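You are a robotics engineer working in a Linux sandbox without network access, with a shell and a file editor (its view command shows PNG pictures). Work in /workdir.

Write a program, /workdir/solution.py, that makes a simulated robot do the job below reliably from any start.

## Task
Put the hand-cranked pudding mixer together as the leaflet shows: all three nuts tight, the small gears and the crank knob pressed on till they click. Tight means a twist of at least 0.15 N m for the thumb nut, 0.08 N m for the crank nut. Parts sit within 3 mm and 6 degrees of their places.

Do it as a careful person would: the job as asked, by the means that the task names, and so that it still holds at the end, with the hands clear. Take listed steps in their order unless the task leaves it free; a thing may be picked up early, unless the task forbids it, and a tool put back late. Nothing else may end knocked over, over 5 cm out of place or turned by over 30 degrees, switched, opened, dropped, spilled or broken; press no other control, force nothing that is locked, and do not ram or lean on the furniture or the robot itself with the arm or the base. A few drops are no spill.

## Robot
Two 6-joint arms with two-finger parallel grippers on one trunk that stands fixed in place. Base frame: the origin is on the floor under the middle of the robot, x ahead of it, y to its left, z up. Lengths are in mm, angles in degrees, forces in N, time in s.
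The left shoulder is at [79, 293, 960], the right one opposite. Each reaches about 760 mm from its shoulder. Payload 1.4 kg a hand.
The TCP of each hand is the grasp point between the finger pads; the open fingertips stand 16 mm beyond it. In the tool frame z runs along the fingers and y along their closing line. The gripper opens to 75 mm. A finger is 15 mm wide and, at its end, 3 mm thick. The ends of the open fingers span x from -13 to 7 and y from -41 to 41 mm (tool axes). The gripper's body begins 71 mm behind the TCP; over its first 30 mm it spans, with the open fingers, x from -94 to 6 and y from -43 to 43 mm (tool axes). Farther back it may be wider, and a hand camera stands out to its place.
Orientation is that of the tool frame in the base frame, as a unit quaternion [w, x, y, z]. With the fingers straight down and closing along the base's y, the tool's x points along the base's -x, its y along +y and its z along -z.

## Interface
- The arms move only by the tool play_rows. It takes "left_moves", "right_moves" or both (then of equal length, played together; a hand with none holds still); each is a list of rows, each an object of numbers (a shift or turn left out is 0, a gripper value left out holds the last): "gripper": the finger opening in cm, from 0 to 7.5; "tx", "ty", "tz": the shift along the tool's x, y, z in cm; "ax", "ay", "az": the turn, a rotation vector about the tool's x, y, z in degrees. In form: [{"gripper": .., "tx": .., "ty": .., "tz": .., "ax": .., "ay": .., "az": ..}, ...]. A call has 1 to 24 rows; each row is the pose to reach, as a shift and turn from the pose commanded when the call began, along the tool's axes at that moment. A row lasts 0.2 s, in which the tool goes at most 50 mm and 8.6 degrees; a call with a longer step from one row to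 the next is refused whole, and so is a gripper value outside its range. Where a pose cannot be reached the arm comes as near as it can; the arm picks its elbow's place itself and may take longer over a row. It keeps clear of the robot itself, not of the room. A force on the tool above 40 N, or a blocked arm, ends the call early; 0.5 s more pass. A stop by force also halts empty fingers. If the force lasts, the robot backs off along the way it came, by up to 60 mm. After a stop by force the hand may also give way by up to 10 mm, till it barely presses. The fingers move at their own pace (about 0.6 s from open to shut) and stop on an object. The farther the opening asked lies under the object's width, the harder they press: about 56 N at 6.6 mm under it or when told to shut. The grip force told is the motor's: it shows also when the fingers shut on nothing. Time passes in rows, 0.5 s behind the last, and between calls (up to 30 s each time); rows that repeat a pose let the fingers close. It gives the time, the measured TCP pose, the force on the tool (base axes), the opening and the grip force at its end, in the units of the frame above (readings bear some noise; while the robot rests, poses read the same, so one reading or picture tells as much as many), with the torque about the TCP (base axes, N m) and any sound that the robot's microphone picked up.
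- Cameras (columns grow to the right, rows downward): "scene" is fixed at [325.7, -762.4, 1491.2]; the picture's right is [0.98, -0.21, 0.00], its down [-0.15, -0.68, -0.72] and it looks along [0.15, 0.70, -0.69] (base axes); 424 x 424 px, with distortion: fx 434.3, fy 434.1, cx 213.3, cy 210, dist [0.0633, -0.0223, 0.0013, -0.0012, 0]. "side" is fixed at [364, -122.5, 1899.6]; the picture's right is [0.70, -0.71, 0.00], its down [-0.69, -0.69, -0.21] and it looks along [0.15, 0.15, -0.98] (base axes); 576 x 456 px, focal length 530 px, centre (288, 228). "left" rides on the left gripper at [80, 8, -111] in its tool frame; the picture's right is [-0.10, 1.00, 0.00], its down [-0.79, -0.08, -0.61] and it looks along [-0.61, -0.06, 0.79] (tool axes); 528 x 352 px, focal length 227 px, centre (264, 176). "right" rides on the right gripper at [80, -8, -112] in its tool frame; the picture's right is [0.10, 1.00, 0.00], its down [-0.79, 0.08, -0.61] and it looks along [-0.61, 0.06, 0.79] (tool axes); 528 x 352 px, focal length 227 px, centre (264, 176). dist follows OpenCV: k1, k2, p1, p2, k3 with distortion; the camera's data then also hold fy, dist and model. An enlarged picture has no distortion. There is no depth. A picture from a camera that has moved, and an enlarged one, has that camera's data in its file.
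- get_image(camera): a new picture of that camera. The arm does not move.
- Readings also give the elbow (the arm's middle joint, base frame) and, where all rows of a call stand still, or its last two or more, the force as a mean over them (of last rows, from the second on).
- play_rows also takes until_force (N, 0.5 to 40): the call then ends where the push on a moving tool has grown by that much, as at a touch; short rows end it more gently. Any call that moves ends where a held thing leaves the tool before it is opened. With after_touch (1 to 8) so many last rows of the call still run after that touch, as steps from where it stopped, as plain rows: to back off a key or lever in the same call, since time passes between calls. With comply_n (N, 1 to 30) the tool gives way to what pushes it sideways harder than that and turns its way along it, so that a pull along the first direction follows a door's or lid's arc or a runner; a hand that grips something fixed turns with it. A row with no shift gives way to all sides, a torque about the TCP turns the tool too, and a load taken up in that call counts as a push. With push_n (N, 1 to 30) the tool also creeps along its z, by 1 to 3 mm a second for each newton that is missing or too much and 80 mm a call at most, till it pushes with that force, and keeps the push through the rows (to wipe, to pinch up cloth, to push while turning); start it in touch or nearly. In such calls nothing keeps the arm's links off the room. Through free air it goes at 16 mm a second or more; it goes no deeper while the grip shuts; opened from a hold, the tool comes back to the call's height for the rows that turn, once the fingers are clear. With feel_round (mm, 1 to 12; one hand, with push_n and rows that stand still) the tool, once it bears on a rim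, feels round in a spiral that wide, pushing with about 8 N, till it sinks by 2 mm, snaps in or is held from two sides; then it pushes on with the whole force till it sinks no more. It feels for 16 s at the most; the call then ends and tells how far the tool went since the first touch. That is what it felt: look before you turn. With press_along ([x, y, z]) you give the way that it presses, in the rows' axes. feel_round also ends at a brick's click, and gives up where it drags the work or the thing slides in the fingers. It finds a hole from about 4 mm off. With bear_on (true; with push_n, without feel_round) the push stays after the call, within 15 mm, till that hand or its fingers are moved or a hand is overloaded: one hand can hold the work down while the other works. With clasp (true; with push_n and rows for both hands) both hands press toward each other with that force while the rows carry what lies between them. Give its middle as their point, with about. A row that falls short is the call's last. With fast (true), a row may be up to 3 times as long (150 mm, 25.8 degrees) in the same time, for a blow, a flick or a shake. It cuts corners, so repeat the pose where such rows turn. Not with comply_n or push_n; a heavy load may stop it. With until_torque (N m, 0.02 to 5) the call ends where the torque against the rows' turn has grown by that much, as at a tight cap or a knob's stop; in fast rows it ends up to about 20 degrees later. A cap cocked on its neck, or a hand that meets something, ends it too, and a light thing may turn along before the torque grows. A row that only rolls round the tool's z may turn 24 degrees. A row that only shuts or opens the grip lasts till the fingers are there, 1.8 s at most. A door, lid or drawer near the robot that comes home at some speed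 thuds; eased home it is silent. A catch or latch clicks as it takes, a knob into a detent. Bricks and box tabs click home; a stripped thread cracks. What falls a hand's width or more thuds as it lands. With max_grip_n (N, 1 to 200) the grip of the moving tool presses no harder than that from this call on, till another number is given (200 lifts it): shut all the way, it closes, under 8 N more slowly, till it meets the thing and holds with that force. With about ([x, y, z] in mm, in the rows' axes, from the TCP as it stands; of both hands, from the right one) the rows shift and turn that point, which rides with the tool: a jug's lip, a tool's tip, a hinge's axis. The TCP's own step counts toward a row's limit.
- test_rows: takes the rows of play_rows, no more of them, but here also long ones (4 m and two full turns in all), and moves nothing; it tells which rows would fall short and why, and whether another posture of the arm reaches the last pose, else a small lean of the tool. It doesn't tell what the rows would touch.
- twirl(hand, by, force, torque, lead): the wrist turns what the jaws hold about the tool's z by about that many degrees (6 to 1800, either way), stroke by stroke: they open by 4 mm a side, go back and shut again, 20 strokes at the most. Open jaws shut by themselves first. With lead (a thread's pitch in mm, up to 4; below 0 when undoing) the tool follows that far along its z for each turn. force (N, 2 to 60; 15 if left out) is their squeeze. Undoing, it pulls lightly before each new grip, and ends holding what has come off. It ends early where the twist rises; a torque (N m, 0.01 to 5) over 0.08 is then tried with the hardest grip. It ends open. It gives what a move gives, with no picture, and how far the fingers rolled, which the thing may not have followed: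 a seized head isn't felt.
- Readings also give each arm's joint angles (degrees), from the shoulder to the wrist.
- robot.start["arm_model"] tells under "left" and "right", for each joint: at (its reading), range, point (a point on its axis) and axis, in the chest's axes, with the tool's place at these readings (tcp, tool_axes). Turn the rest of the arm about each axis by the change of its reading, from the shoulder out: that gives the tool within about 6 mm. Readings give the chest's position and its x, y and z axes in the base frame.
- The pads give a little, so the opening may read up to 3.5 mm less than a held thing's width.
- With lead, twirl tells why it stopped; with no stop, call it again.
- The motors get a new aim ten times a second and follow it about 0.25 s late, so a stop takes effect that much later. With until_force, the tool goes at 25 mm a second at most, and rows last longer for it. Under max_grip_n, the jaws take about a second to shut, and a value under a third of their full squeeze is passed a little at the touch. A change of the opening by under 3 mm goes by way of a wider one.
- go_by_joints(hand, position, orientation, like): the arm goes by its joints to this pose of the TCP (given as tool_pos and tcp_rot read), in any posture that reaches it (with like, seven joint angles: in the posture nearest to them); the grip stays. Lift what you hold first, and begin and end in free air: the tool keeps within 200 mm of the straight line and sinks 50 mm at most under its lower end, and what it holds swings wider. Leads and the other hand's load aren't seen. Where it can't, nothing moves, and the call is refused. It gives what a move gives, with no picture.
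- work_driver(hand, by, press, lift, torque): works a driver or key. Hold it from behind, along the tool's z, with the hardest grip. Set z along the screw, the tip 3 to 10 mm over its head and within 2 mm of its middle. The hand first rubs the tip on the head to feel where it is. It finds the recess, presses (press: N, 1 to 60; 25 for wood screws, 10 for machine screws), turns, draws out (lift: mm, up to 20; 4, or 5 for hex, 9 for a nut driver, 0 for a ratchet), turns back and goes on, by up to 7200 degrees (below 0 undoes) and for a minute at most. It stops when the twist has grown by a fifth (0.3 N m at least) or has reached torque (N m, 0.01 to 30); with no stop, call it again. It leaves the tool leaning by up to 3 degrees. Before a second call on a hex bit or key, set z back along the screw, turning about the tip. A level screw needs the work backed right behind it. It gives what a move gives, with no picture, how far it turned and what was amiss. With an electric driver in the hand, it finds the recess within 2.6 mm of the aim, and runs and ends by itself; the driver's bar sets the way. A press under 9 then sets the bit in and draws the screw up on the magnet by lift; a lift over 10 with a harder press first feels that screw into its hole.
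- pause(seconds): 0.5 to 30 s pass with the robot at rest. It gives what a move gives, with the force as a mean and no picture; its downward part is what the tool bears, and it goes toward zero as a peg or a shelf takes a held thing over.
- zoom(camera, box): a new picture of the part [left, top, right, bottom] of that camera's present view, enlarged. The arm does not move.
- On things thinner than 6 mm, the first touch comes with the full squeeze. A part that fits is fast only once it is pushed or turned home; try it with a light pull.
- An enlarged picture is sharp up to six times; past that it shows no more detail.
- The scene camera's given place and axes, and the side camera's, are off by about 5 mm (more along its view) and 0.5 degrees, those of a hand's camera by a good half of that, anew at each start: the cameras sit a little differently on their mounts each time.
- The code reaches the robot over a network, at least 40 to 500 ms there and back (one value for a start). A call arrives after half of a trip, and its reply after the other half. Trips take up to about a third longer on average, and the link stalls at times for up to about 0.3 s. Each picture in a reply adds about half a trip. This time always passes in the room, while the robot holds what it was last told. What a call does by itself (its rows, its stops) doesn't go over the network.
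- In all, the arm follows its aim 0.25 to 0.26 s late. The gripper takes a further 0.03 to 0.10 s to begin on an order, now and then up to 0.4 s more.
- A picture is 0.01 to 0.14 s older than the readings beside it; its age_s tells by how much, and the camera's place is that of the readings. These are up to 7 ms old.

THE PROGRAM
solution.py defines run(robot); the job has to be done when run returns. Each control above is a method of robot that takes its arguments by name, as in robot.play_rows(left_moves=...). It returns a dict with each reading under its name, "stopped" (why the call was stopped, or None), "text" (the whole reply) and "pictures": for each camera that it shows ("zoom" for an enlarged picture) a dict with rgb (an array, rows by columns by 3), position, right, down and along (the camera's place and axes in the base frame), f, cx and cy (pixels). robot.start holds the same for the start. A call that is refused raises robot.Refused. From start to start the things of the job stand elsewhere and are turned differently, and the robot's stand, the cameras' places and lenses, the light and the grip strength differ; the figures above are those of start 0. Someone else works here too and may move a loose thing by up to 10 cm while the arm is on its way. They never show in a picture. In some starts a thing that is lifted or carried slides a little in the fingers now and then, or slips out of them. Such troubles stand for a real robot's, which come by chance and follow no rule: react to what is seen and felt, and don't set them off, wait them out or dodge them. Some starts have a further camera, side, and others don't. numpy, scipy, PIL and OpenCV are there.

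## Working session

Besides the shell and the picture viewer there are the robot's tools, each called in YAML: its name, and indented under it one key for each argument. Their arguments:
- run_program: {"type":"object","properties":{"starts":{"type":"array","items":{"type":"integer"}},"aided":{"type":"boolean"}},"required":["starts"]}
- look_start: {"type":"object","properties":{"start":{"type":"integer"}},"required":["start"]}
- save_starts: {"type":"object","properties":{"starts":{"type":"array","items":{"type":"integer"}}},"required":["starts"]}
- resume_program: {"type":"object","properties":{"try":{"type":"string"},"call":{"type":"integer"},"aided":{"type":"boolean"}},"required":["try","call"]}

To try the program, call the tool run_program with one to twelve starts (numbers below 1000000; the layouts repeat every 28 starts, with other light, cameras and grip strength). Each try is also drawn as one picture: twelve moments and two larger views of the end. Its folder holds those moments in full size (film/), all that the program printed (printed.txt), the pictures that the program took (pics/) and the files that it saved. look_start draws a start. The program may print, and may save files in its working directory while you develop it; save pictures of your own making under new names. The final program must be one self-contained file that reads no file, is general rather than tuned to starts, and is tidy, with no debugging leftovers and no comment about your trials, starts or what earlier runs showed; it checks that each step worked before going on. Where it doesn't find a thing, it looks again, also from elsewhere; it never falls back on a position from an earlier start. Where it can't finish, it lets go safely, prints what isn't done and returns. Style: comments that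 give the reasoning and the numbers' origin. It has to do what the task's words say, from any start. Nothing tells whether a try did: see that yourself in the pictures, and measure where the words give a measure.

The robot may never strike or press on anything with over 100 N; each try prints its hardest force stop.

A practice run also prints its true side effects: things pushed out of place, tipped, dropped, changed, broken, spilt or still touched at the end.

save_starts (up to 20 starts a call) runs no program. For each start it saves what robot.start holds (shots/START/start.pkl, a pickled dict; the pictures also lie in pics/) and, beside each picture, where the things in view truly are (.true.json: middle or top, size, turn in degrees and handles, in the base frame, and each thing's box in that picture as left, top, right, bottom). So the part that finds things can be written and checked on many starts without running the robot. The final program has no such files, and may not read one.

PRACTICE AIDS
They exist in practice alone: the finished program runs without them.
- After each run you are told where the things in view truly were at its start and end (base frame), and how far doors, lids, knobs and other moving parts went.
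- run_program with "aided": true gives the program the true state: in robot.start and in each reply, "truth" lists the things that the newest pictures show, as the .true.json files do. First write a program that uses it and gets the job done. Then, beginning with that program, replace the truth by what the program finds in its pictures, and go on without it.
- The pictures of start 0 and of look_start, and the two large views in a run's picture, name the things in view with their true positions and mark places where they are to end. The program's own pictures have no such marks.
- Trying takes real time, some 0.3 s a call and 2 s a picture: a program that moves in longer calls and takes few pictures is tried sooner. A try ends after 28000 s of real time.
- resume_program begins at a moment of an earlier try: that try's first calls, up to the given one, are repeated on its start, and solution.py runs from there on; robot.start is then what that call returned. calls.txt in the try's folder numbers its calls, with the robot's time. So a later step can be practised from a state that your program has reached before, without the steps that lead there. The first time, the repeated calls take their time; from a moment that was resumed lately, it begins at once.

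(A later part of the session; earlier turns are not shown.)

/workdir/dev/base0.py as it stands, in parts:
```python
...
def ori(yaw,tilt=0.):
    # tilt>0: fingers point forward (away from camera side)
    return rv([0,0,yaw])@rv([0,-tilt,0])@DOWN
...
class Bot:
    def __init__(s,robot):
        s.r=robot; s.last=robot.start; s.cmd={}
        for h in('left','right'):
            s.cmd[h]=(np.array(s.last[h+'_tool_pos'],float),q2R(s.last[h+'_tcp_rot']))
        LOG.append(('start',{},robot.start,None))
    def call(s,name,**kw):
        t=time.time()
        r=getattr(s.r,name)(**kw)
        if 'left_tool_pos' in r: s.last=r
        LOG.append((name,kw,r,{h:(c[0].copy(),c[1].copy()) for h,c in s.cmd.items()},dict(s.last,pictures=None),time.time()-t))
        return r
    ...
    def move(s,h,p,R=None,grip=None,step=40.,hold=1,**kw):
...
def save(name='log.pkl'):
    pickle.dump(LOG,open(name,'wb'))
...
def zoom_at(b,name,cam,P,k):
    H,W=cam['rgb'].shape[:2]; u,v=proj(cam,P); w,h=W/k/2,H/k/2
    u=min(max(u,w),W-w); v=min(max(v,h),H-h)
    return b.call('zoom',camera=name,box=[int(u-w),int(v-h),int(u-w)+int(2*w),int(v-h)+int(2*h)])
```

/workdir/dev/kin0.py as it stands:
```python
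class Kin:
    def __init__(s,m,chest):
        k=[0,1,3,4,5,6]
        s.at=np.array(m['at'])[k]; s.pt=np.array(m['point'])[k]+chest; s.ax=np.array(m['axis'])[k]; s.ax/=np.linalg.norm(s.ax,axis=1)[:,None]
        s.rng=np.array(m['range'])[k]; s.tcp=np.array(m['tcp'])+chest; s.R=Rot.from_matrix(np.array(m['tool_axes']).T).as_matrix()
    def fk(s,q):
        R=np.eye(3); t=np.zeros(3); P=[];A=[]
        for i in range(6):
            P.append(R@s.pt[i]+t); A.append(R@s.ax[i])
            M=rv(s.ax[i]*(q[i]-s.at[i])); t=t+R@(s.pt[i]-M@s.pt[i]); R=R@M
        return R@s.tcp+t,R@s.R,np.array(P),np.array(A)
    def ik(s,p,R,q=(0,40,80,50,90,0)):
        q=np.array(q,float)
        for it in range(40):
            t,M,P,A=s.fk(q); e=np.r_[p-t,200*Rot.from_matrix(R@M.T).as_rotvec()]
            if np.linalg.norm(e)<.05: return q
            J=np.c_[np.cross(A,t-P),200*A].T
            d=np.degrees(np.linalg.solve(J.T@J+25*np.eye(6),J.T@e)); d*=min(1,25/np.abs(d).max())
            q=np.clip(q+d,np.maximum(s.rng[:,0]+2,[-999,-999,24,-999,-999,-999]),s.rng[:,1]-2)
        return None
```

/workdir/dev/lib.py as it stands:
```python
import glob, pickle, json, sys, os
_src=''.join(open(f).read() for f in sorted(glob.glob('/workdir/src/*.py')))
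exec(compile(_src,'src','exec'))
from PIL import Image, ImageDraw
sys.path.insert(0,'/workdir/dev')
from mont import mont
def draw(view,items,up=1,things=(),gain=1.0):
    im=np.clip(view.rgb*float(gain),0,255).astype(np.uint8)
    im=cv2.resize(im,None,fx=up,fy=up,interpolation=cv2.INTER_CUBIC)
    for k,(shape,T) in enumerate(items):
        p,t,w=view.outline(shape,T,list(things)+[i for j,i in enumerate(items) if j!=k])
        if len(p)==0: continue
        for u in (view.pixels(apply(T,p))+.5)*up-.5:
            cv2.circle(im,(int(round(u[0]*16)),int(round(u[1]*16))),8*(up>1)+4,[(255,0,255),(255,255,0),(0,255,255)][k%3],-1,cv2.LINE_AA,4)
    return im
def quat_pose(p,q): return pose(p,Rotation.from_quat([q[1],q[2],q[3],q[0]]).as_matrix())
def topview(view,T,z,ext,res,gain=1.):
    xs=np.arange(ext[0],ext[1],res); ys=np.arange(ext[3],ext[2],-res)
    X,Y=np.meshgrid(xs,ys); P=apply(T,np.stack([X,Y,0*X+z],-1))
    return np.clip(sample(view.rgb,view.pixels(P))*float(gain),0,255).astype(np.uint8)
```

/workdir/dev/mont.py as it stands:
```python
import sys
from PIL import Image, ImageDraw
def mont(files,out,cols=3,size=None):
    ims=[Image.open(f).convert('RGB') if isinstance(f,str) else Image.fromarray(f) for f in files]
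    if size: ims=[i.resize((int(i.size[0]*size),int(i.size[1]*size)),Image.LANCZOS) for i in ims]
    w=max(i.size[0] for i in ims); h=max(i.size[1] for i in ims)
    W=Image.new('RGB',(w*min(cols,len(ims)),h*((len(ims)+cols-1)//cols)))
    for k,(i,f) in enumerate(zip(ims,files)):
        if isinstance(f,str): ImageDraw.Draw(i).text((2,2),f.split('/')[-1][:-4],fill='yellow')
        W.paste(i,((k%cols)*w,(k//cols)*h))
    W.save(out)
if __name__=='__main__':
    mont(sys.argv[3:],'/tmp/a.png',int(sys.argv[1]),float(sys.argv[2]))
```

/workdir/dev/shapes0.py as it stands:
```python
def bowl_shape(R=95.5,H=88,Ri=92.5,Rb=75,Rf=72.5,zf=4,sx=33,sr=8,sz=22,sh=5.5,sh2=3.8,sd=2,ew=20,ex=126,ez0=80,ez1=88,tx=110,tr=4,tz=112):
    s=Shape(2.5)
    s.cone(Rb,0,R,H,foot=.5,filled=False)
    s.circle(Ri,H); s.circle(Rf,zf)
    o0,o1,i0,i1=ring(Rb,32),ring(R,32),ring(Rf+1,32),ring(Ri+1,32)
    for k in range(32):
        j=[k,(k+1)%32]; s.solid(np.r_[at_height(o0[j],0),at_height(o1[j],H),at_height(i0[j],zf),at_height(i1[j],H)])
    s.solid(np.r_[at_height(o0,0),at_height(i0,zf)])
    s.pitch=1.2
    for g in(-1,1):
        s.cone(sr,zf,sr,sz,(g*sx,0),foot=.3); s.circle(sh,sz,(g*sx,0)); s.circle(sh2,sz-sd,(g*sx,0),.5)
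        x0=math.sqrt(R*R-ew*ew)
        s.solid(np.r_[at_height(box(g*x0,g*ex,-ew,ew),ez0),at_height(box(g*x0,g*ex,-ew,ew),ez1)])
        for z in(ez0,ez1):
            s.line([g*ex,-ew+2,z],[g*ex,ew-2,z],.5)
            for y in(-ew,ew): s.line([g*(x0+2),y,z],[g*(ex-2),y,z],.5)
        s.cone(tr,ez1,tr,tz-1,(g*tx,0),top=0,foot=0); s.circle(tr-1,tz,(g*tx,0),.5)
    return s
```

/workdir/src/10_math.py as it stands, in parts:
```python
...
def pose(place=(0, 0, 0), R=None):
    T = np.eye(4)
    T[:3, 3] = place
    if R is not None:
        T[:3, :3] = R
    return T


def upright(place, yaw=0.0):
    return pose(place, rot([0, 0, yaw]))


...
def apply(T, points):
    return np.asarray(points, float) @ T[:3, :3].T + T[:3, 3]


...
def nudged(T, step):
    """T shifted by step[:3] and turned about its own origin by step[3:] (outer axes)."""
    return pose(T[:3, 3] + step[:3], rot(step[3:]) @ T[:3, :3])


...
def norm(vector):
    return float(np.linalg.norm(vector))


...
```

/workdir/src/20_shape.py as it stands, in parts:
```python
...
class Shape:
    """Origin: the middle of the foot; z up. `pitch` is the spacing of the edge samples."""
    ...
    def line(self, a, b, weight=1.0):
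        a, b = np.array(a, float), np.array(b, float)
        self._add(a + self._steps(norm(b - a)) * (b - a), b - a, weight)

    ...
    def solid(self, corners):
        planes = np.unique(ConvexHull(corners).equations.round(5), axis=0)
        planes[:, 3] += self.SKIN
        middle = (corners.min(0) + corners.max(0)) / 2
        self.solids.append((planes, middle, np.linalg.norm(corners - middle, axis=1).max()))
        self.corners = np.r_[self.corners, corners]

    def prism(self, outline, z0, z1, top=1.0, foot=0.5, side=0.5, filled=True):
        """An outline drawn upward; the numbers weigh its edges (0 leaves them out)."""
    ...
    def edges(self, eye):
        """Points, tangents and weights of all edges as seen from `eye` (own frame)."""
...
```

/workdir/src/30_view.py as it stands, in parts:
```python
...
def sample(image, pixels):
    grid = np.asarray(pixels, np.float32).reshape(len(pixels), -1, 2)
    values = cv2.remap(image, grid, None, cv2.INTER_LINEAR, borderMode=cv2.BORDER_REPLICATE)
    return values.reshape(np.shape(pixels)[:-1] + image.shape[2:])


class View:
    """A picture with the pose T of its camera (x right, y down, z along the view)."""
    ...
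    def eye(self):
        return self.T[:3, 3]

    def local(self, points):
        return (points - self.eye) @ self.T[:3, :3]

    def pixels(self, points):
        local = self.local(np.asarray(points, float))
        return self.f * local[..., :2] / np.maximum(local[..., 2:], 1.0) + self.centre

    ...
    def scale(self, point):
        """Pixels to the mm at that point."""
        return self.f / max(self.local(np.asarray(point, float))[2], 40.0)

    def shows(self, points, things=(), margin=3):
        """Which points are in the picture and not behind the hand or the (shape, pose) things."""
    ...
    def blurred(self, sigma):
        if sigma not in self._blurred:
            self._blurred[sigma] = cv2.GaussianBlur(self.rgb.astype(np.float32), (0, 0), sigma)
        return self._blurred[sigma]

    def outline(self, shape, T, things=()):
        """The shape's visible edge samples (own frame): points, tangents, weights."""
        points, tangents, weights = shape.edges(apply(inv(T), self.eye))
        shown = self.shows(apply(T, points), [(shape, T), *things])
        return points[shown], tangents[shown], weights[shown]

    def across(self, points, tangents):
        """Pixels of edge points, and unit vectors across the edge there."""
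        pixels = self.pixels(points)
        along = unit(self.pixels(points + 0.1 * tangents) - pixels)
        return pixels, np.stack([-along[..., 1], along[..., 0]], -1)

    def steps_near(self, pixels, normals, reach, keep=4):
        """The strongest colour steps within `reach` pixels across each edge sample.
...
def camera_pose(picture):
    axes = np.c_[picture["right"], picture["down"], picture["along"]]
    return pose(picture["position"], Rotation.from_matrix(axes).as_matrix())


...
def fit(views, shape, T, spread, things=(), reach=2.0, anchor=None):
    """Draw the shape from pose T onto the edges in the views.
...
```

View /tmp/a.png

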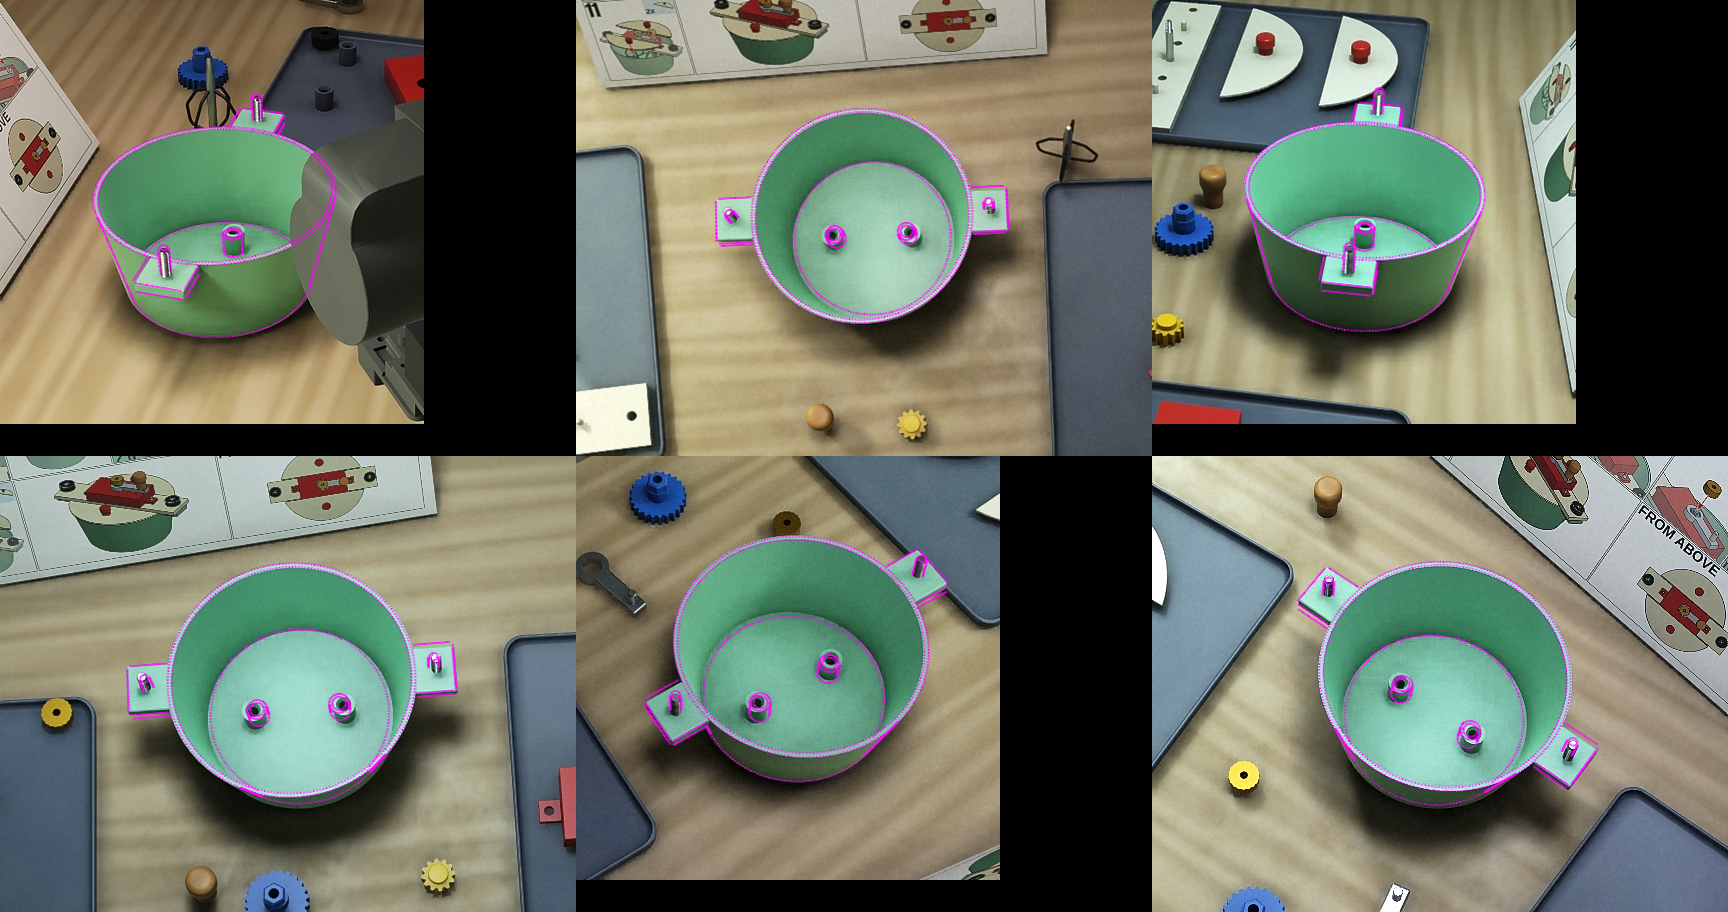

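```bash
cd /workdir; cat dev/base0.py dev/kin0.py - > solution.py <<'EOF'
def run(robot):
    b=Bot(robot)
    try:
        for h,sg in(('left',1),('right',-1)): b.move(h,[230,sg*480,960],ori(sg*40))
        for h,sg in(('left',1),('right',-1)):
            b.move(h,[520,sg*60+100,930],ori(-sg*10,35))
            for g in (75,60,45,30,15,8,0):
                b.move(h,b.cmd[h][0],grip=g,hold=5)
                b.call('get_image',camera=h); b.call('zoom',camera=h,box=[176,110,352,227])
                if g<31: b.call('zoom',camera=h,box=[220,130,308,189])
            b.move(h,[230,sg*480,960],ori(sg*40),grip=40)
        b.move('left',[400,120,900],ori(0),grip=30)
        for p,o in(([400,-110,900],ori(90,50)),([300,-80,900],ori(55,50)),([480,-80,900],ori(105,50))):
            b.move('right',p,o,grip=75); c=b.call('get_image',camera='right')['pictures']['right']; zoom_at(b,'right',c,[400,120,940],2)
        s=robot.start['pictures']
        b.move('right',[230,-480,960],ori(-40))
        zoom_at(b,'scene',s['scene'],[400,120,980],3)
    finally: save()
EOF
```

```text
(no output)
```

run_program:
  starts: [2,10]
  aided: true

```text
start 2: the program ran to its end; ended at 79 s after 68 calls; force stops 0; side effects: none; picture: runs/007_start2/film.png
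truly, at the start (base frame, mm): mixer bowl middle [549.0, 99.0, 776.0], turned -90.0 degrees; wire beater middle [616.0, -82.0, 772.0], turned -59.0 degrees; wire beater middle [322.0, -326.0, 776.0], turned -131.0 degrees; gear bridge middle [382.0, 428.0, 751.0], turned -85.0 degrees; large gear middle [673.0, -215.0, 737.0], turned -26.0 degrees; gear cover middle [442.0, -217.0, 735.0], turned 117.0 degrees; crank arm middle [591.0, -408.0, 731.0], turned -11.0 degrees; splash lid middle [476.0, 469.0, 738.0], turned -85.0 degrees; splash lid middle [574.0, 477.0, 738.0], turned -85.0 degrees; small gear middle [280.0, -150.0, 728.0], turned 27.0 degrees; small gear middle [375.0, 66.0, 728.0], turned -178.0 degrees; thumb nut middle [570.0, -307.0, 731.0], turned -76.0 degrees; thumb nut middle [308.0, -41.0, 727.0], turned 119.0 degrees; crank nut middle [304.0, 227.0, 726.0], turned 118.0 degrees; crank knob middle [383.0, 146.0, 738.0], turned -130.0 degrees; grey gear tray middle [448.0, -196.0, 732.0], turned -90.0 degrees
truly, at the end (base frame, mm): mixer bowl middle [549.0, 99.0, 776.0], turned -90.0 degrees; wire beater middle [616.0, -82.0, 772.0], turned -59.0 degrees; wire beater middle [322.0, -326.0, 776.0], turned -131.0 degrees; gear bridge middle [382.0, 428.0, 751.0], turned -85.0 degrees; large gear middle [673.0, -215.0, 737.0], turned -26.0 degrees; gear cover middle [442.0, -217.0, 735.0], turned 117.0 degrees; crank arm middle [591.0, -408.0, 731.0], turned -11.0 degrees; splash lid middle [476.0, 469.0, 738.0], turned -85.0 degrees; splash lid middle [574.0, 477.0, 738.0], turned -85.0 degrees; small gear middle [280.0, -150.0, 728.0], turned 27.0 degrees; small gear middle [375.0, 66.0, 728.0], turned -178.0 degrees; thumb nut middle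 [570.0, -307.0, 731.0], turned -76.0 degrees; thumb nut middle [308.0, -41.0, 727.0], turned 119.0 degrees; crank nut middle [304.0, 227.0, 726.0], turned 118.0 degrees; crank knob middle [383.0, 146.0, 738.0], turned -130.0 degrees; grey gear tray middle [448.0, -196.0, 732.0], turned -90.0 degrees

start 10: the program ran to its end; ended at 74 s after 68 calls; force stops 0; side effects: none; picture: runs/007_start10/film.png
truly, at the start (base frame, mm): mixer bowl middle [548.0, 144.0, 776.0], turned -90.0 degrees; wire beater middle [598.0, -143.0, 772.0], turned 42.0 degrees; wire beater middle [552.0, -58.0, 776.0], turned 100.0 degrees; gear bridge middle [363.0, 431.0, 751.0], turned -84.0 degrees; large gear middle [628.0, -30.0, 737.0], turned -11.0 degrees; gear cover middle [443.0, -92.0, 735.0], turned -90.0 degrees; crank arm middle [499.0, -228.0, 735.0], turned 80.0 degrees; splash lid middle [456.0, 474.0, 738.0], turned -84.0 degrees; splash lid middle [554.0, 485.0, 738.0], turned -84.0 degrees; small gear middle [294.0, 195.0, 728.0], turned -62.0 degrees; small gear middle [662.0, -229.0, 728.0], turned 80.0 degrees; thumb nut middle [404.0, 198.0, 727.0], turned 148.0 degrees; thumb nut middle [574.0, -308.0, 727.0], turned -80.0 degrees; crank nut middle [334.0, 142.0, 726.0], turned 135.0 degrees; crank knob middle [270.0, 349.0, 738.0], turned 44.0 degrees; grey lid tray middle [467.0, 443.0, 726.0], turned -84.0 degrees
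truly, at the end (base frame, mm): mixer bowl middle [548.0, 144.0, 776.0], turned -90.0 degrees; wire beater middle [598.0, -143.0, 772.0], turned 42.0 degrees; wire beater middle [552.0, -58.0, 776.0], turned 100.0 degrees; gear bridge middle [363.0, 431.0, 751.0], turned -84.0 degrees; large gear middle [628.0, -30.0, 737.0], turned -11.0 degrees; gear cover middle [443.0, -92.0, 735.0], turned -90.0 degrees; crank arm middle [499.0, -228.0, 735.0], turned 80.0 degrees; splash lid middle [456.0, 474.0, 738.0], turned -84.0 degrees; splash lid middle [554.0, 485.0, 738.0], turned -84.0 degrees; small gear middle [294.0, 195.0, 728.0], turned -62.0 degrees; small gear middle [662.0, -229.0, 728.0], turned 80.0 degrees; thumb nut middle [404.0, 198.0, 727.0], turned 148.0 degrees; thumb nut middle [574.0, -308.0, 727.0], turned -80.0 degrees; crank nut middle [334.0, 142.0, 726.0], turned 135.0 degrees; crank knob middle [270.0, 349.0, 738.0], turned 44.0 degrees; grey gear tray middle [443.0, -137.0, 732.0], turned -90.0 degrees
```

```bash
cd /workdir; cat > /tmp/m.py <<'EOF'
exec(open('/workdir/dev/lib.py').read())
L=pickle.load(open('runs/007_start2/log.pkl','rb'))
P=[(list(l[2]['pictures'].values())[0]['rgb'],l) for l in L[1:] if l[2]['pictures']]
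print(len(P)); g=lambda im:(255*(im/255.)**.55).astype(np.uint8)
L2=pickle.load(open('runs/007_start10/log.pkl','rb'))
P2=[(list(l[2]['pictures'].values())[0]['rgb'],l) for l in L2[1:] if l[2]['pictures']]
mont([g(P[i][0]) for i in (0,1,6,7,8,16,37,39,41,42)]+[g(P2[42][0]),g(P2[8][0])],'/tmp/a.png',3)
EOF
python3 /tmp/m.py
```

```text
43
```

View /tmp/a.png

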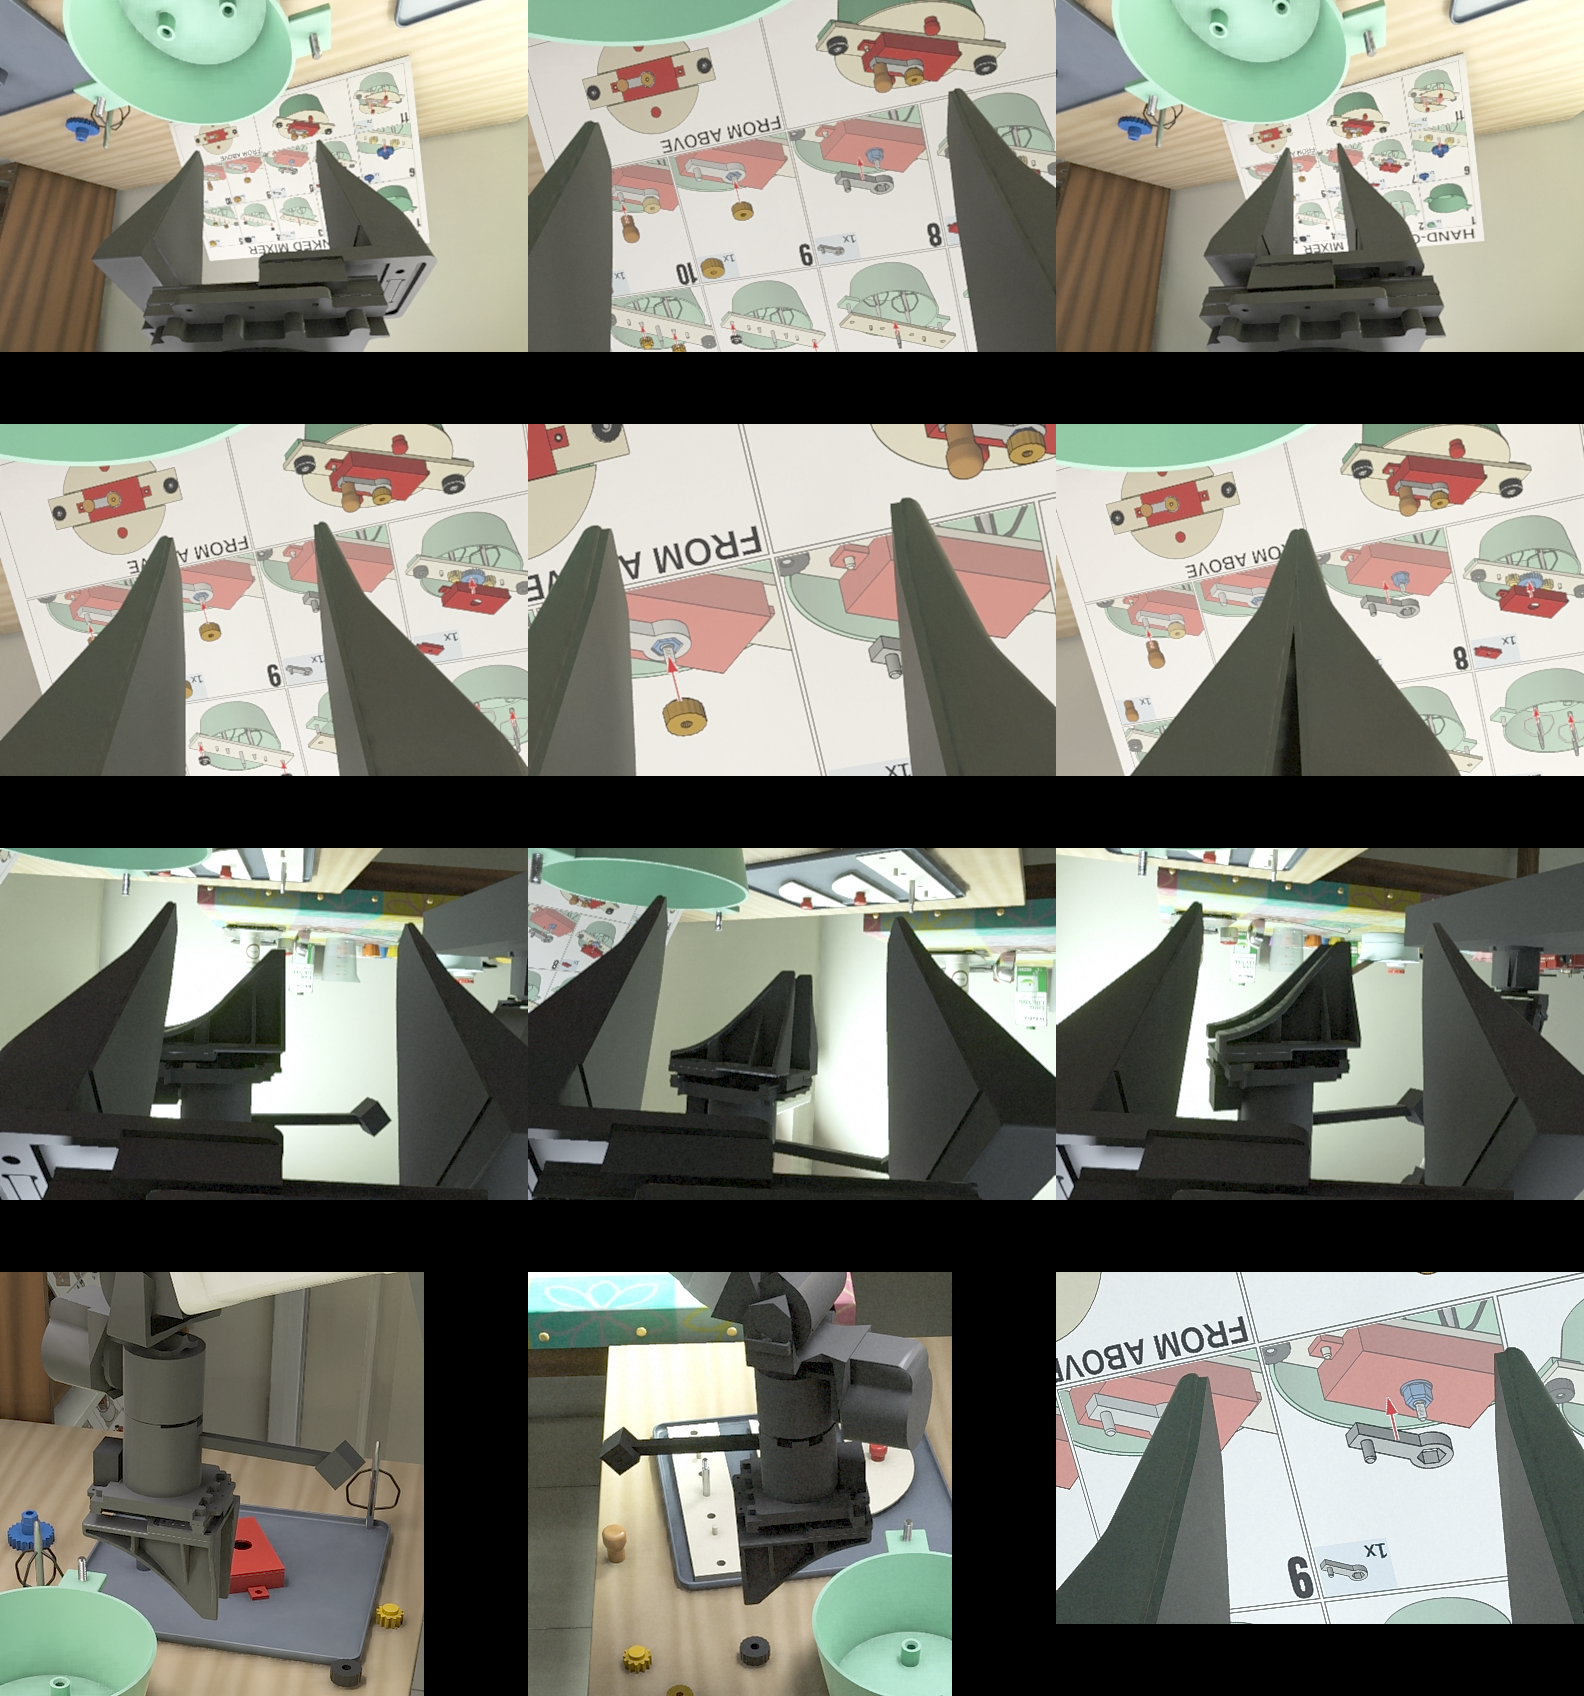

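```bash
cd /workdir; cat > dev/ba.py <<'EOF'
def bundle(build,P,free,groups,reaches,psig=3.0,verbose=True):
    """groups: dict(T,anchor,spread,obs=[(view,key,things)]); build(key,P)->Shape"""
    P=dict(P); n=len(free); P0=dict(P)
    for reach in reaches:
        cache={}
        def shapes(key):
            if key not in cache:
                cache[key]=[build(key,P)]+[build(key,{**P,k:P[k]+1e-4}) for k in free]
            return cache[key]
        data=[]
        for g in groups:
            T=g['T']; R=[]
            for view,key,things in g['obs']:
                S=shapes(key); eye=apply(inv(T),view.eye)
                p,t,w=S[0].edges(eye); sh=view.shows(apply(T,p),[(S[0],T),*things])
                if sh.sum()<4: continue
                D=[]
                for s in S[1:]:
                    q=s.edges(eye)[0]
                    D.append((q-p)[sh]/1e-4 if q.shape==p.shape else np.zeros((sh.sum(),3)))
                pts=apply(T,p[sh]); px,nr=view.across(pts,t[sh]@T[:3,:3].T); loc=view.local(pts); sc=view.f/loc[:,2]
                sway=(np.c_[nr,-(nr*loc[:,:2]).sum(1)/loc[:,2]]*sc[:,None])@view.T[:3,:3].T
                rows=np.c_[sway,np.radians(np.cross(pts-T[:3,3],sway)),np.array([((d@T[:3,:3].T)*sway).sum(1) for d in D]).T.reshape(len(pts),n)]
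                o,st=view.steps_near(px,nr,max(3,reach*np.median(sc)))
                R.append((rows,o,st,w[sh],sc))
            data.append([np.concatenate(x) for x in zip(*R)] if R else None)
        dP=np.zeros(n); steps=[np.zeros(6) for g in groups]
        for width in (.6,.5,.4,.3,.3):
            H=np.eye(n)/psig**2; b=np.array([P0[k]-P[k] for k in free])/psig**2; back=[]
            for g,d,s in zip(groups,data,steps):
                if d is None: back.append(None); g['score']=0; continue
                rows,o,st,w,sc=d; sig=np.maximum(width*reach*sc,.7); miss=o-(rows@np.r_[s,dP])[:,None]
                like=st*np.exp(-.5*(miss/sig[:,None])**2); share=like/(like.sum(1,keepdims=True)+.15)*(w/sig**2)[:,None]
                I=rows.T@(rows*share.sum(1)[:,None]); r=rows.T@(share*o).sum(1)
                pr=np.diag(np.array(g['spread'],float)**-2); Ai=np.linalg.inv(I[:6,:6]+pr); r6=r[:6]+pr@gap(g['anchor'],g['T'])
                H+=I[6:,6:]-I[6:,:6]@Ai@I[:6,6:]; b+=r[6:]-I[6:,:6]@Ai@r6; back.append((Ai,r6,I[:6,6:]))
                g['score']=float((st*np.exp(-.5*(miss/np.maximum(.3*sc,.9)[:,None])**2)).max(1)@w/w.sum())
            dP=np.linalg.solve(H,b)
            steps=[np.zeros(6) if k is None else k[0]@(k[1]-k[2]@dP) for k in back]
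        for k,d in zip(free,dP): P[k]+=float(d)
        for g,s in zip(groups,steps): g['T']=nudged(g['T'],s)
        if verbose: print(reach,round(np.mean([g['score'] for g in groups]),3),end='; ')
    sd=np.sqrt(np.diag(np.linalg.inv(H)))
    print(); print(', '.join(f'{k}={P[k]:.2f}'+(f'(±{s:.1f})' if s>.15 else '') for k,s in zip(free,sd)))
    return P
import inspect
def defaults(f): return {k:float(v.default) for k,v in inspect.signature(f).parameters.items() if v.default is not inspect._empty}
def pictures(L):
    """(hand or camera, picture, readings, truth) of a log"""
    out=[]
    for l in L[1:]:
        for k,p in l[2]['pictures'].items(): out.append((l[1]['camera'],p,l[4],l[2].get('truth'),k=='zoom'))
    return out
def tool_of(r,h): return quat_pose(r[h+'_tool_pos'],r[h+'_tcp_rot'])
EOF
cat > /tmp/m.py <<'EOF'
exec(open('/workdir/dev/lib.py').read()); exec(open('/workdir/dev/ba.py').read())
# back-project a few silhouette rows to start the finger model
L=pickle.load(open('runs/007_start2/log.pkl','rb')); ims=[]
for h,p,r,_,z in pictures(L)[:2]+pictures(L)[6:8]:
    v=View(p,inv(tool_of(r,h))@camera_pose(p)); w=r[h+'_grip_width']
    # rectify on the plane x=6
    ys=np.arange(-90,90,.2); zs=np.arange(30,-90,-.2); Y,Z=np.meshgrid(ys,zs)
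    im=sample(v.rgb,v.pixels(np.stack([0*Y+6,Y,Z],-1))); im=(255*(im/255.)**.5).astype(np.uint8)
    for y in range(-80,90,10): cv2.line(im,(int((y+90)/.2),0),(int((y+90)/.2),600),(255,0,0) if y==0 else (0,0,255),1)
    for zz in range(-80,30,10): cv2.line(im,(0,int((30-zz)/.2)),(900,int((30-zz)/.2)),(255,0,0) if zz==0 else (0,0,255),1)
    ims.append(im); print(w)
mont([ims[0],ims[3]],'/tmp/a.png',2)
EOF
python3 /tmp/m.py
```

```text
75.0
75.0
30.0
30.0
```

View /tmp/a.png

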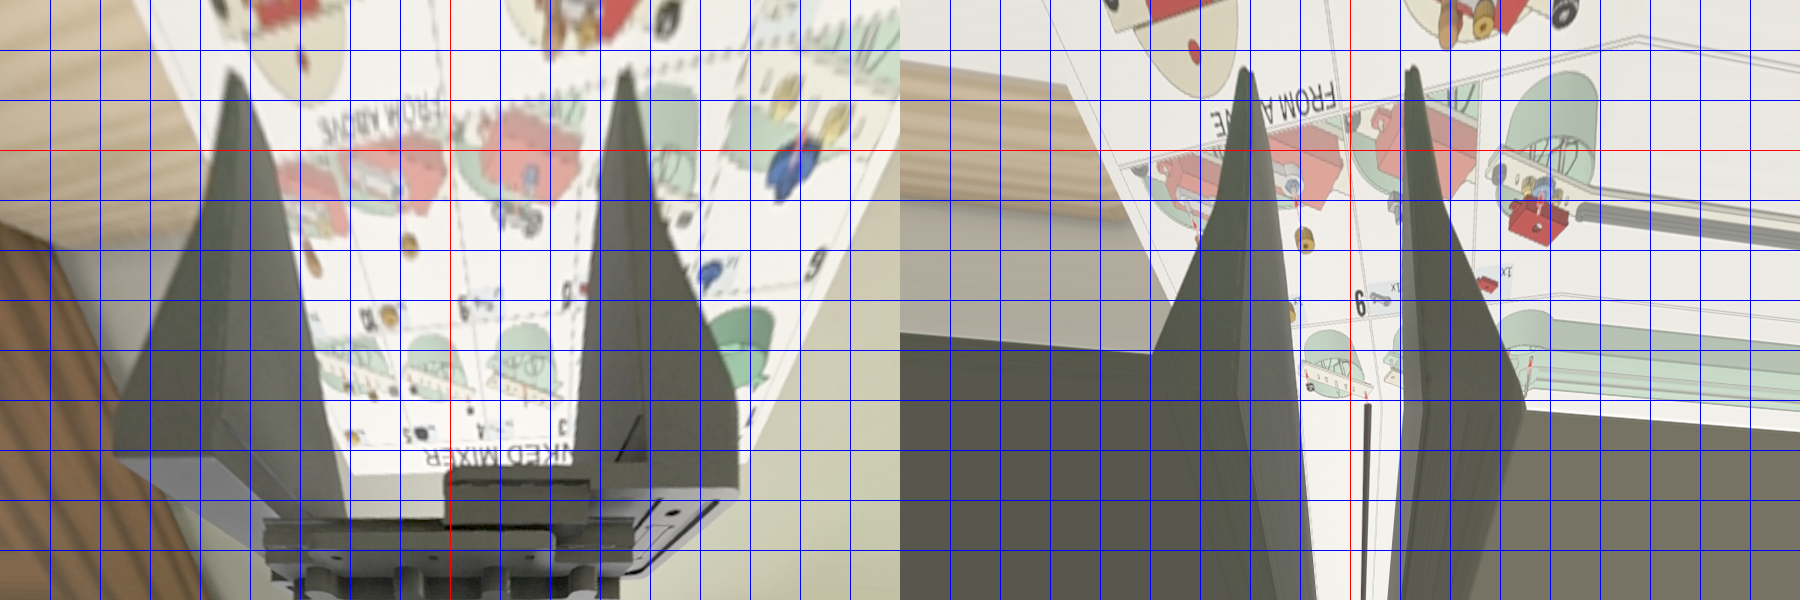

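```bash
cd /workdir; cat > dev/finger0.py <<'EOF'
ZO=[14.5,8,0,-8,-13,-30,-47]; ZB=[14,8,2,-4,-10,-18,-26,-34]
FP=dict(xf=6.,xs=0.,tz=16.,t0=0.,ts=0.,**{f'o{i}':v for i,v in enumerate([2.6,3.7,5,6.5,8,15,22])},**{f'b{i}':v for i,v in enumerate([-3,-7,-12,-17,-22,-30,-39,-50])})
def finger(w,P):
    s=Shape(1.0)
    for g in(-1,1):
        O=[[P['xf']+P['xs']*(16-z)/50,g*(w/2+P[f'o{i}']),z] for i,z in enumerate(ZO)]
        B=[[P[f'b{i}'],g*(w/2+P['t0']+P['ts']*(16-z)/50),z] for i,z in enumerate(ZB)]
        for a,b in zip(O,O[1:]): s.line(a,b)
        if w>35:
            for a,b in zip(B,B[1:]): s.line(a,b)
        for k in range(3): s.line([P['xf']-.5,g*(w/2+.6),P['tz']],[P['xf']-.5,g*(w/2+1.8),P['tz']],2)
    return s
EOF
cat > /tmp/m.py <<'EOF'
exec(open('/workdir/dev/lib.py').read()); exec(open('/workdir/dev/ba.py').read()); exec(open('/workdir/dev/finger0.py').read())
G=[]
for s in (2,10):
    L=pickle.load(open(f'runs/007_start{s}/log.pkl','rb')); PP=pictures(L)[:36]
    for hand in('left','right'):
        obs=[(View(p,inv(tool_of(r,h))@camera_pose(p)),r[h+'_grip_width'],()) for h,p,r,_,z in PP if h==hand]
        for o in obs: o[0].T=obs[0][0].T
        G.append(dict(obs=obs))
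for s in range(20):
    d=pickle.load(open(f'shots/{s}/start.pkl','rb'))
    for h in('left','right'):
        p=d['pictures'][h]; G.append(dict(obs=[(View(p,inv(tool_of(d,h))@camera_pose(p)),75.,())]))
F=finger(75,FP)
for g in G:
    g['anchor']=np.eye(4); g['spread']=[3,3,3,.4,.4,.4]
    v=g['obs'][0][0]; best=None
    for dy in(-6,-3,0,3,6):
        for dx in (-4,0,4):
            f=fit([v],F,pose([dx,dy,0]),g['spread'],reach=3,anchor=np.eye(4))
            if best is None or f.score>best.score: best=f
    g['T']=best.T
P=bundle(finger,FP,[k for k in FP if k[0] in 'ob'],G,[3,2,2,1.5,1],psig=5)
P=bundle(finger,P,[k for k in FP if k not in('tz',)],G,[1.5,1,1,.7,.5,.5,.5],psig=5)
A=np.array([np.r_[gap(g['T'],np.eye(4)),g['score']] for g in G]); np.set_printoptions(precision=2,suppress=True); print(A[:8]); print(A.mean(0),A.std(0))
pickle.dump((P,[g['T'] for g in G]),open('/tmp/fing.pkl','wb'))
ims=[draw(G[k]['obs'][i][0],[(finger(G[k]['obs'][i][1],P),G[k]['T'])],1,gain=2) for k,i in((0,0),(0,1),(0,8),(3,1),(3,5),(3,11))]
mont(ims,'/tmp/a.png',3)
EOF
time python3 /tmp/m.py
```

```text
3 0.866; 2 0.898; 2 0.896; 1.5 0.898; 1 0.899; 
o0=2.43, o1=3.61, o2=5.01, o3=6.40, o4=7.62, o5=14.72, o6=21.80, b0=-7.85(±0.2), b1=-13.23, b2=-18.53, b3=-22.28, b4=-26.03, b5=-31.09, b6=-35.88, b7=-41.74(±0.2)
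1.5 0.907; 1 0.899; 1 0.898; 0.7 0.902; 0.5 0.902; 0.5 0.901; 0.5 0.901; 
xf=5.79(±0.4), xs=0.53, t0=-0.39, ts=2.24, o0=2.97, o1=4.11, o2=5.49, o3=6.86, o4=7.93, o5=14.92, o6=21.91, b0=-3.71(±0.5), b1=-10.79(±0.5), b2=-17.69(±0.5), b3=-22.74(±0.5), b4=-27.70(±0.5), b5=-34.18(±0.5), b6=-40.52(±0.5), b7=-47.61(±0.5)
[[ 0.78 -4.06  0.27  0.12 -0.08 -0.09  0.82]
 [-0.85  1.24  1.15 -0.06  0.18  0.09  0.82]
 [ 1.57  3.95 -2.48 -0.08  0.18  0.34  0.84]
 [-0.81 -5.12  1.72 -0.11  0.16 -0.04  0.81]
 [-0.83 -1.6   6.4  -0.1   0.41 -0.18  0.9 ]
 [ 0.64  0.72  0.2  -0.19 -0.01  0.17  0.87]
 [ 2.5   2.   -3.63 -0.06 -0.13 -0.16  0.93]
 [-0.02  1.61 -1.13  0.03  0.2   0.09  0.88]]
[-0.07  0.21 -0.17 -0.07 -0.   -0.02  0.9 ] [2.21 2.16 3.2  0.12 0.18 0.17 0.05]
real	0m6.066s
user	0m7.539s
sys	0m0.280s
```

View /tmp/a.png

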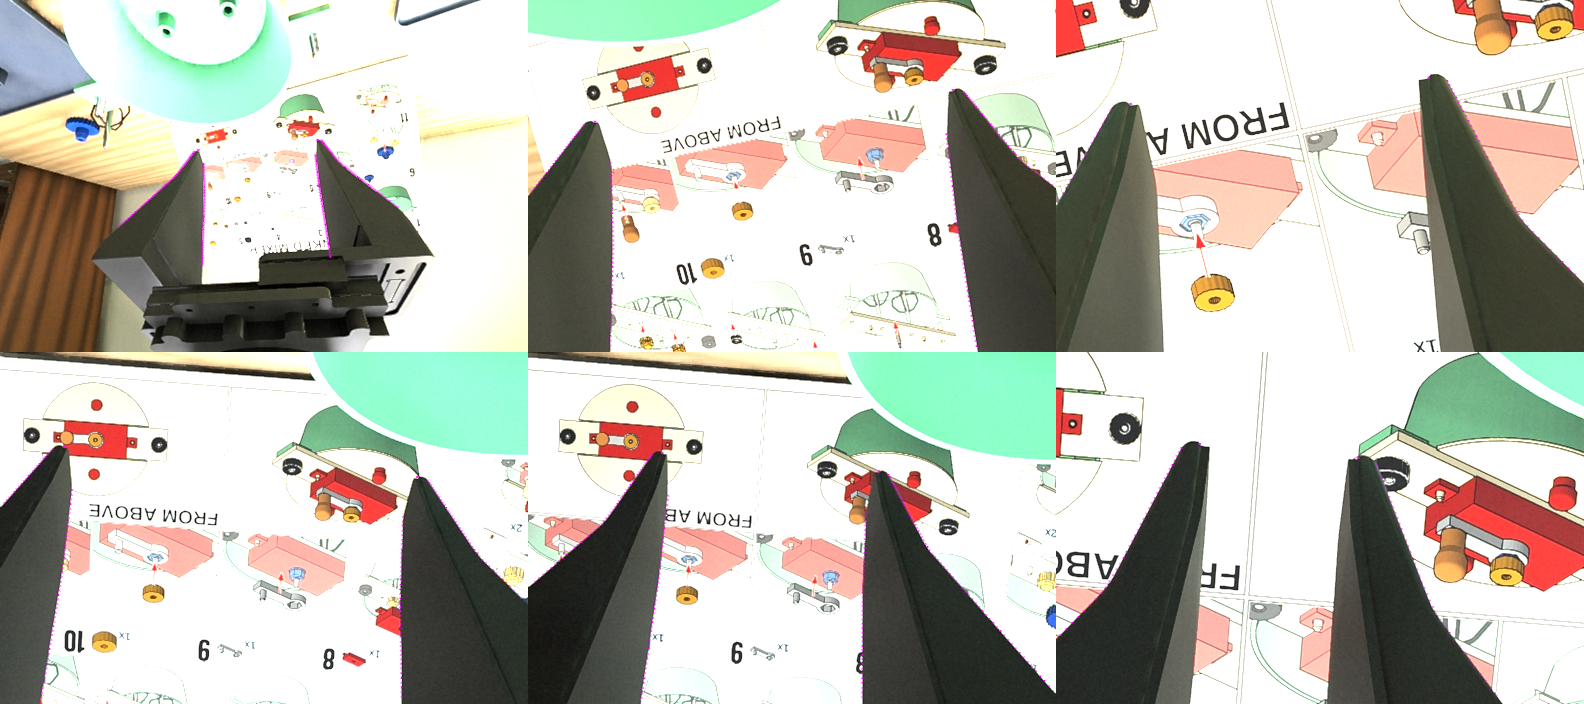

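```bash
cd /workdir; cat > src/25_hand.py <<'EOF'
def finger_shape(opening, edges=True):
    """Both fingers and the gripper's body in the tool frame, as measured in the hand cameras."""
    shape = Shape()
    # (z, thickness) of a finger's outer edge on the camera's side; (z, x) of its far edge.
    outer = ((14.5, 2.97), (8, 4.11), (0, 5.49), (-8, 6.86), (-13, 7.93), (-30, 14.92), (-47, 21.91))
    far = ((14, -3.7), (8, -10.8), (2, -17.7), (-4, -22.7), (-10, -27.7), (-18, -34.2), (-26, -40.5),
           (-34, -47.6))
    for side in (-1, 1):
        def at(x, out, z):
            return [x, side * (opening / 2 + out), z]

        if edges:
            front = [at(5.8 + 0.0106 * (16 - z), thick, z) for z, thick in outer]
            back = [at(x, 0.045 * (16 - z) - 0.39, z) for z, x in far]
            for chain in (front, back) if opening > 35 else (front,):
                for a, b in zip(chain, chain[1:]):
                    shape.line(a, b)
            shape.line(at(5.3, 0.6, 16), at(5.3, 1.8, 16), 6)
        else:
            cuts = [[at(x, out, z) for x, out in ((6.3, -0.3), (6.3, thick), (end, inner), (end, inner + 3))]
                    for z, thick, end, inner in ((16.3, 2.8, -3, -0.3), (0, 5.6, -20, 0), (-12, 7.7, -30, 0.5),
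                                                 (-50, 23.5, -62, 2), (-70, 24, -90, 2))]
            for a, b in zip(cuts, cuts[1:]):
                shape.solid(np.array(a + b))
    if not edges:
        shape.prism(box(-94, 2, -45, 45), -180, -66, top=0, foot=0, side=0)
    return shape


EOF
python3 - <<'EOF'
s=open('/workdir/src/30_view.py').read()
s=s.replace('''    def outline(self, shape, T, things=()):''','''    def grain(self, sigma):
        """Edge strength times (cos, sin) of twice the edge's angle, spread by `sigma` pixels.

        Clutter averages out to nothing in such a map, while an outline adds up."""
        if ("grain", sigma) not in self._blurred:
            image = self.blurred(0.8)
            gx, gy = (cv2.Sobel(image, cv2.CV_32F, *d, scale=0.25) for d in ((1, 0), (0, 1)))
            level = (image.mean(2) + 25) ** 2
            parts = np.dstack([(gx * gx - gy * gy).sum(2), 2 * (gx * gy).sum(2)]) / level[..., None]
            parts /= np.linalg.norm(parts, axis=2, keepdims=True) + 0.15 ** 2
            self._blurred["grain", sigma] = cv2.GaussianBlur(parts, (0, 0), sigma) * math.hypot(1, sigma / 1.4)
        return self._blurred["grain", sigma]

    def agreement(self, shape, T, poses, blur, things=(), most=160):
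        """How well the edges seen at pose T agree with the picture at each of the nearby poses."""
        points, tangents, weights = self.outline(shape, T, things)
        if len(points) < 8:
            return np.zeros(len(poses))
        some = np.linspace(0, len(points) - 1, min(most, len(points))).astype(int)
        turns = poses[:, :3, :3].transpose(0, 2, 1)
        pixels, normals = self.across(points[some] @ turns + poses[:, None, :3, 3], tangents[some] @ turns)
        grain = sample(self.grain(max(1, round(blur * self.scale(T[:3, 3])))), pixels)
        nx, ny = normals[..., 0], normals[..., 1]
        match = np.minimum(grain[..., 0] * (nx * nx - ny * ny) + grain[..., 1] * 2 * nx * ny, 1.0)
        match *= ((pixels > 0) & (pixels < self.size - 1)).all(2)
        return match @ weights[some] / weights[some].sum()

    def outline(self, shape, T, things=()):''')
open('/workdir/src/30_view.py','w').write(s)
EOF
cat >> dev/ba.py <<'EOF'
def mount(L,h):
    """true camera pose in the tool frame from the first full pictures"""
    vs=[View(p,inv(tool_of(r,h))@camera_pose(p)) for c,p,r,_,z in pictures(L) if c==h and not z and r[h+'_grip_width']>74][:8]
    s=L[0][2]; M=inv(tool_of(s,h))@camera_pose(s['pictures'][h]); vs.append(View(s['pictures'][h],M))
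    for v in vs: v.T=M
    F=finger_shape(75)
    f=max((fit(vs,F,pose([dx,dy,0]),[3,3,3,.25,.25,.25],reach=3,anchor=np.eye(4)) for dx in(-4,0,4) for dy in(-4,0,4)),key=lambda f:f.score)
    return inv(f.T)@M
def hand_view(p,r,h,M):
    return View(p,tool_of(r,h)@M,[(finger_shape(r[h+'_grip_width'],False),inv(M))])
def swing_search(v,shape,T,deg=8,st=1.):
    a=np.arange(-deg,deg+.01,st); C=[v.T@pose(R=rot([x,y,0]))@inv(v.T)@T for x in a for y in a]
    sc=v.agreement(shape,T,np.array(C),2.5); return [C[i] for i in np.argsort(-sc)[:3]]
EOF
cat > /tmp/m.py <<'EOF'
exec(open('/workdir/dev/lib.py').read()); exec(open('/workdir/dev/ba.py').read()); exec(open('/workdir/dev/shapes0.py').read())
np.set_printoptions(precision=2,suppress=True,linewidth=200)
B=bowl_shape(); G=[]
for s in (2,5,8,9,10,15):
    L=pickle.load(open(f'runs/006_start{s}/log.pkl','rb'))
    t=[t for t in L[0][2]['truth'] if 'bowl' in t['name']][0]; T=upright([*t['centre'][:2],720],t['yaw'])
    for h in('left','right'):
        M=mount(L,h); PP=[x for x in pictures(L) if x[0]==h]
        for a,b in zip(PP[::2],PP[1::2]):
            vs=[hand_view(x[1],x[2],h,M) for x in(a,b)]
            f=max((fit(vs,B,C,[10,10,10,3,3,3],reach=6) for C in swing_search(vs[0],B,T)),key=lambda f:f.score)
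            G.append(dict(T=f.T,anchor=T,spread=[30,30,30,6,6,6],obs=[(v,0,()) for v in vs],s=s,h=h,r=a[2],M=M,score=f.score))
        print(s,h,np.array([g['score'] for g in G[-22:]]).mean())
sub=[g for g in G if g['score']>.35][::3]
P=defaults(bowl_shape); bd=lambda k,P:bowl_shape(**P)
P=bundle(bd,P,[k for k in P if k!='ex'],sub,[4,3,2,2,1.5,1,1,.7,.7])
B=bowl_shape(**P)
for g in G:
    vs=[o[0] for o in g['obs']]
    f=max((fit(vs,B,C,[10,10,10,3,3,3],reach=r) for C,r in [(g['T'],3),(g['T'],8)]),key=lambda f:f.score); g['T']=f.T; g['score']=f.score; g['info']=f.info
print(np.sort([g['score'] for g in G])[::10])
pickle.dump([{k:v for k,v in g.items() if k!='obs'} for g in G],open('/tmp/cal.pkl','wb'))
mont([draw(g['obs'][1][0],[(B,g['T'])]) for g in G[::45]],'/tmp/a.png',3)
EOF
time python3 /tmp/m.py
```

```text
2 left 0.4825427142011281
2 right 0.5187891055512238
5 left 0.5023330712238446
5 right 0.5345335530398452
8 left 0.5067995214537855
8 right 0.4637001993354785
9 left 0.45981512917316664
9 right 0.5220807758729327
10 left 0.5217365578023222
10 right 0.5053875772537988
15 left 0.4972517317413556
15 right 0.46765140836006114
4 0.579; 3 0.625; 2 0.669; 2 0.656; 1.5 0.679; 1 0.69; 1 0.685; 0.7 0.693; 0.7 0.681; 
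R=93.65, H=81.00, Ri=93.60, Rb=79.06, Rf=74.46, zf=-0.99, sx=36.16, sr=8.96, sz=19.18, sh=5.56, sh2=3.80(±3.0), sd=2.00(±3.0), ew=18.74, ez0=74.88, ez1=82.07, tx=111.25, tr=3.76, tz=105.08
[0.58 0.63 0.65 0.65 0.66 0.66 0.67 0.68 0.68 0.68 0.69 0.69 0.69 0.7  0.7  0.71 0.71 0.72 0.72 0.72 0.73 0.73 0.74 0.74 0.74 0.75 0.77]
real	2m0.867s
user	2m1.425s
sys	0m2.184s
```

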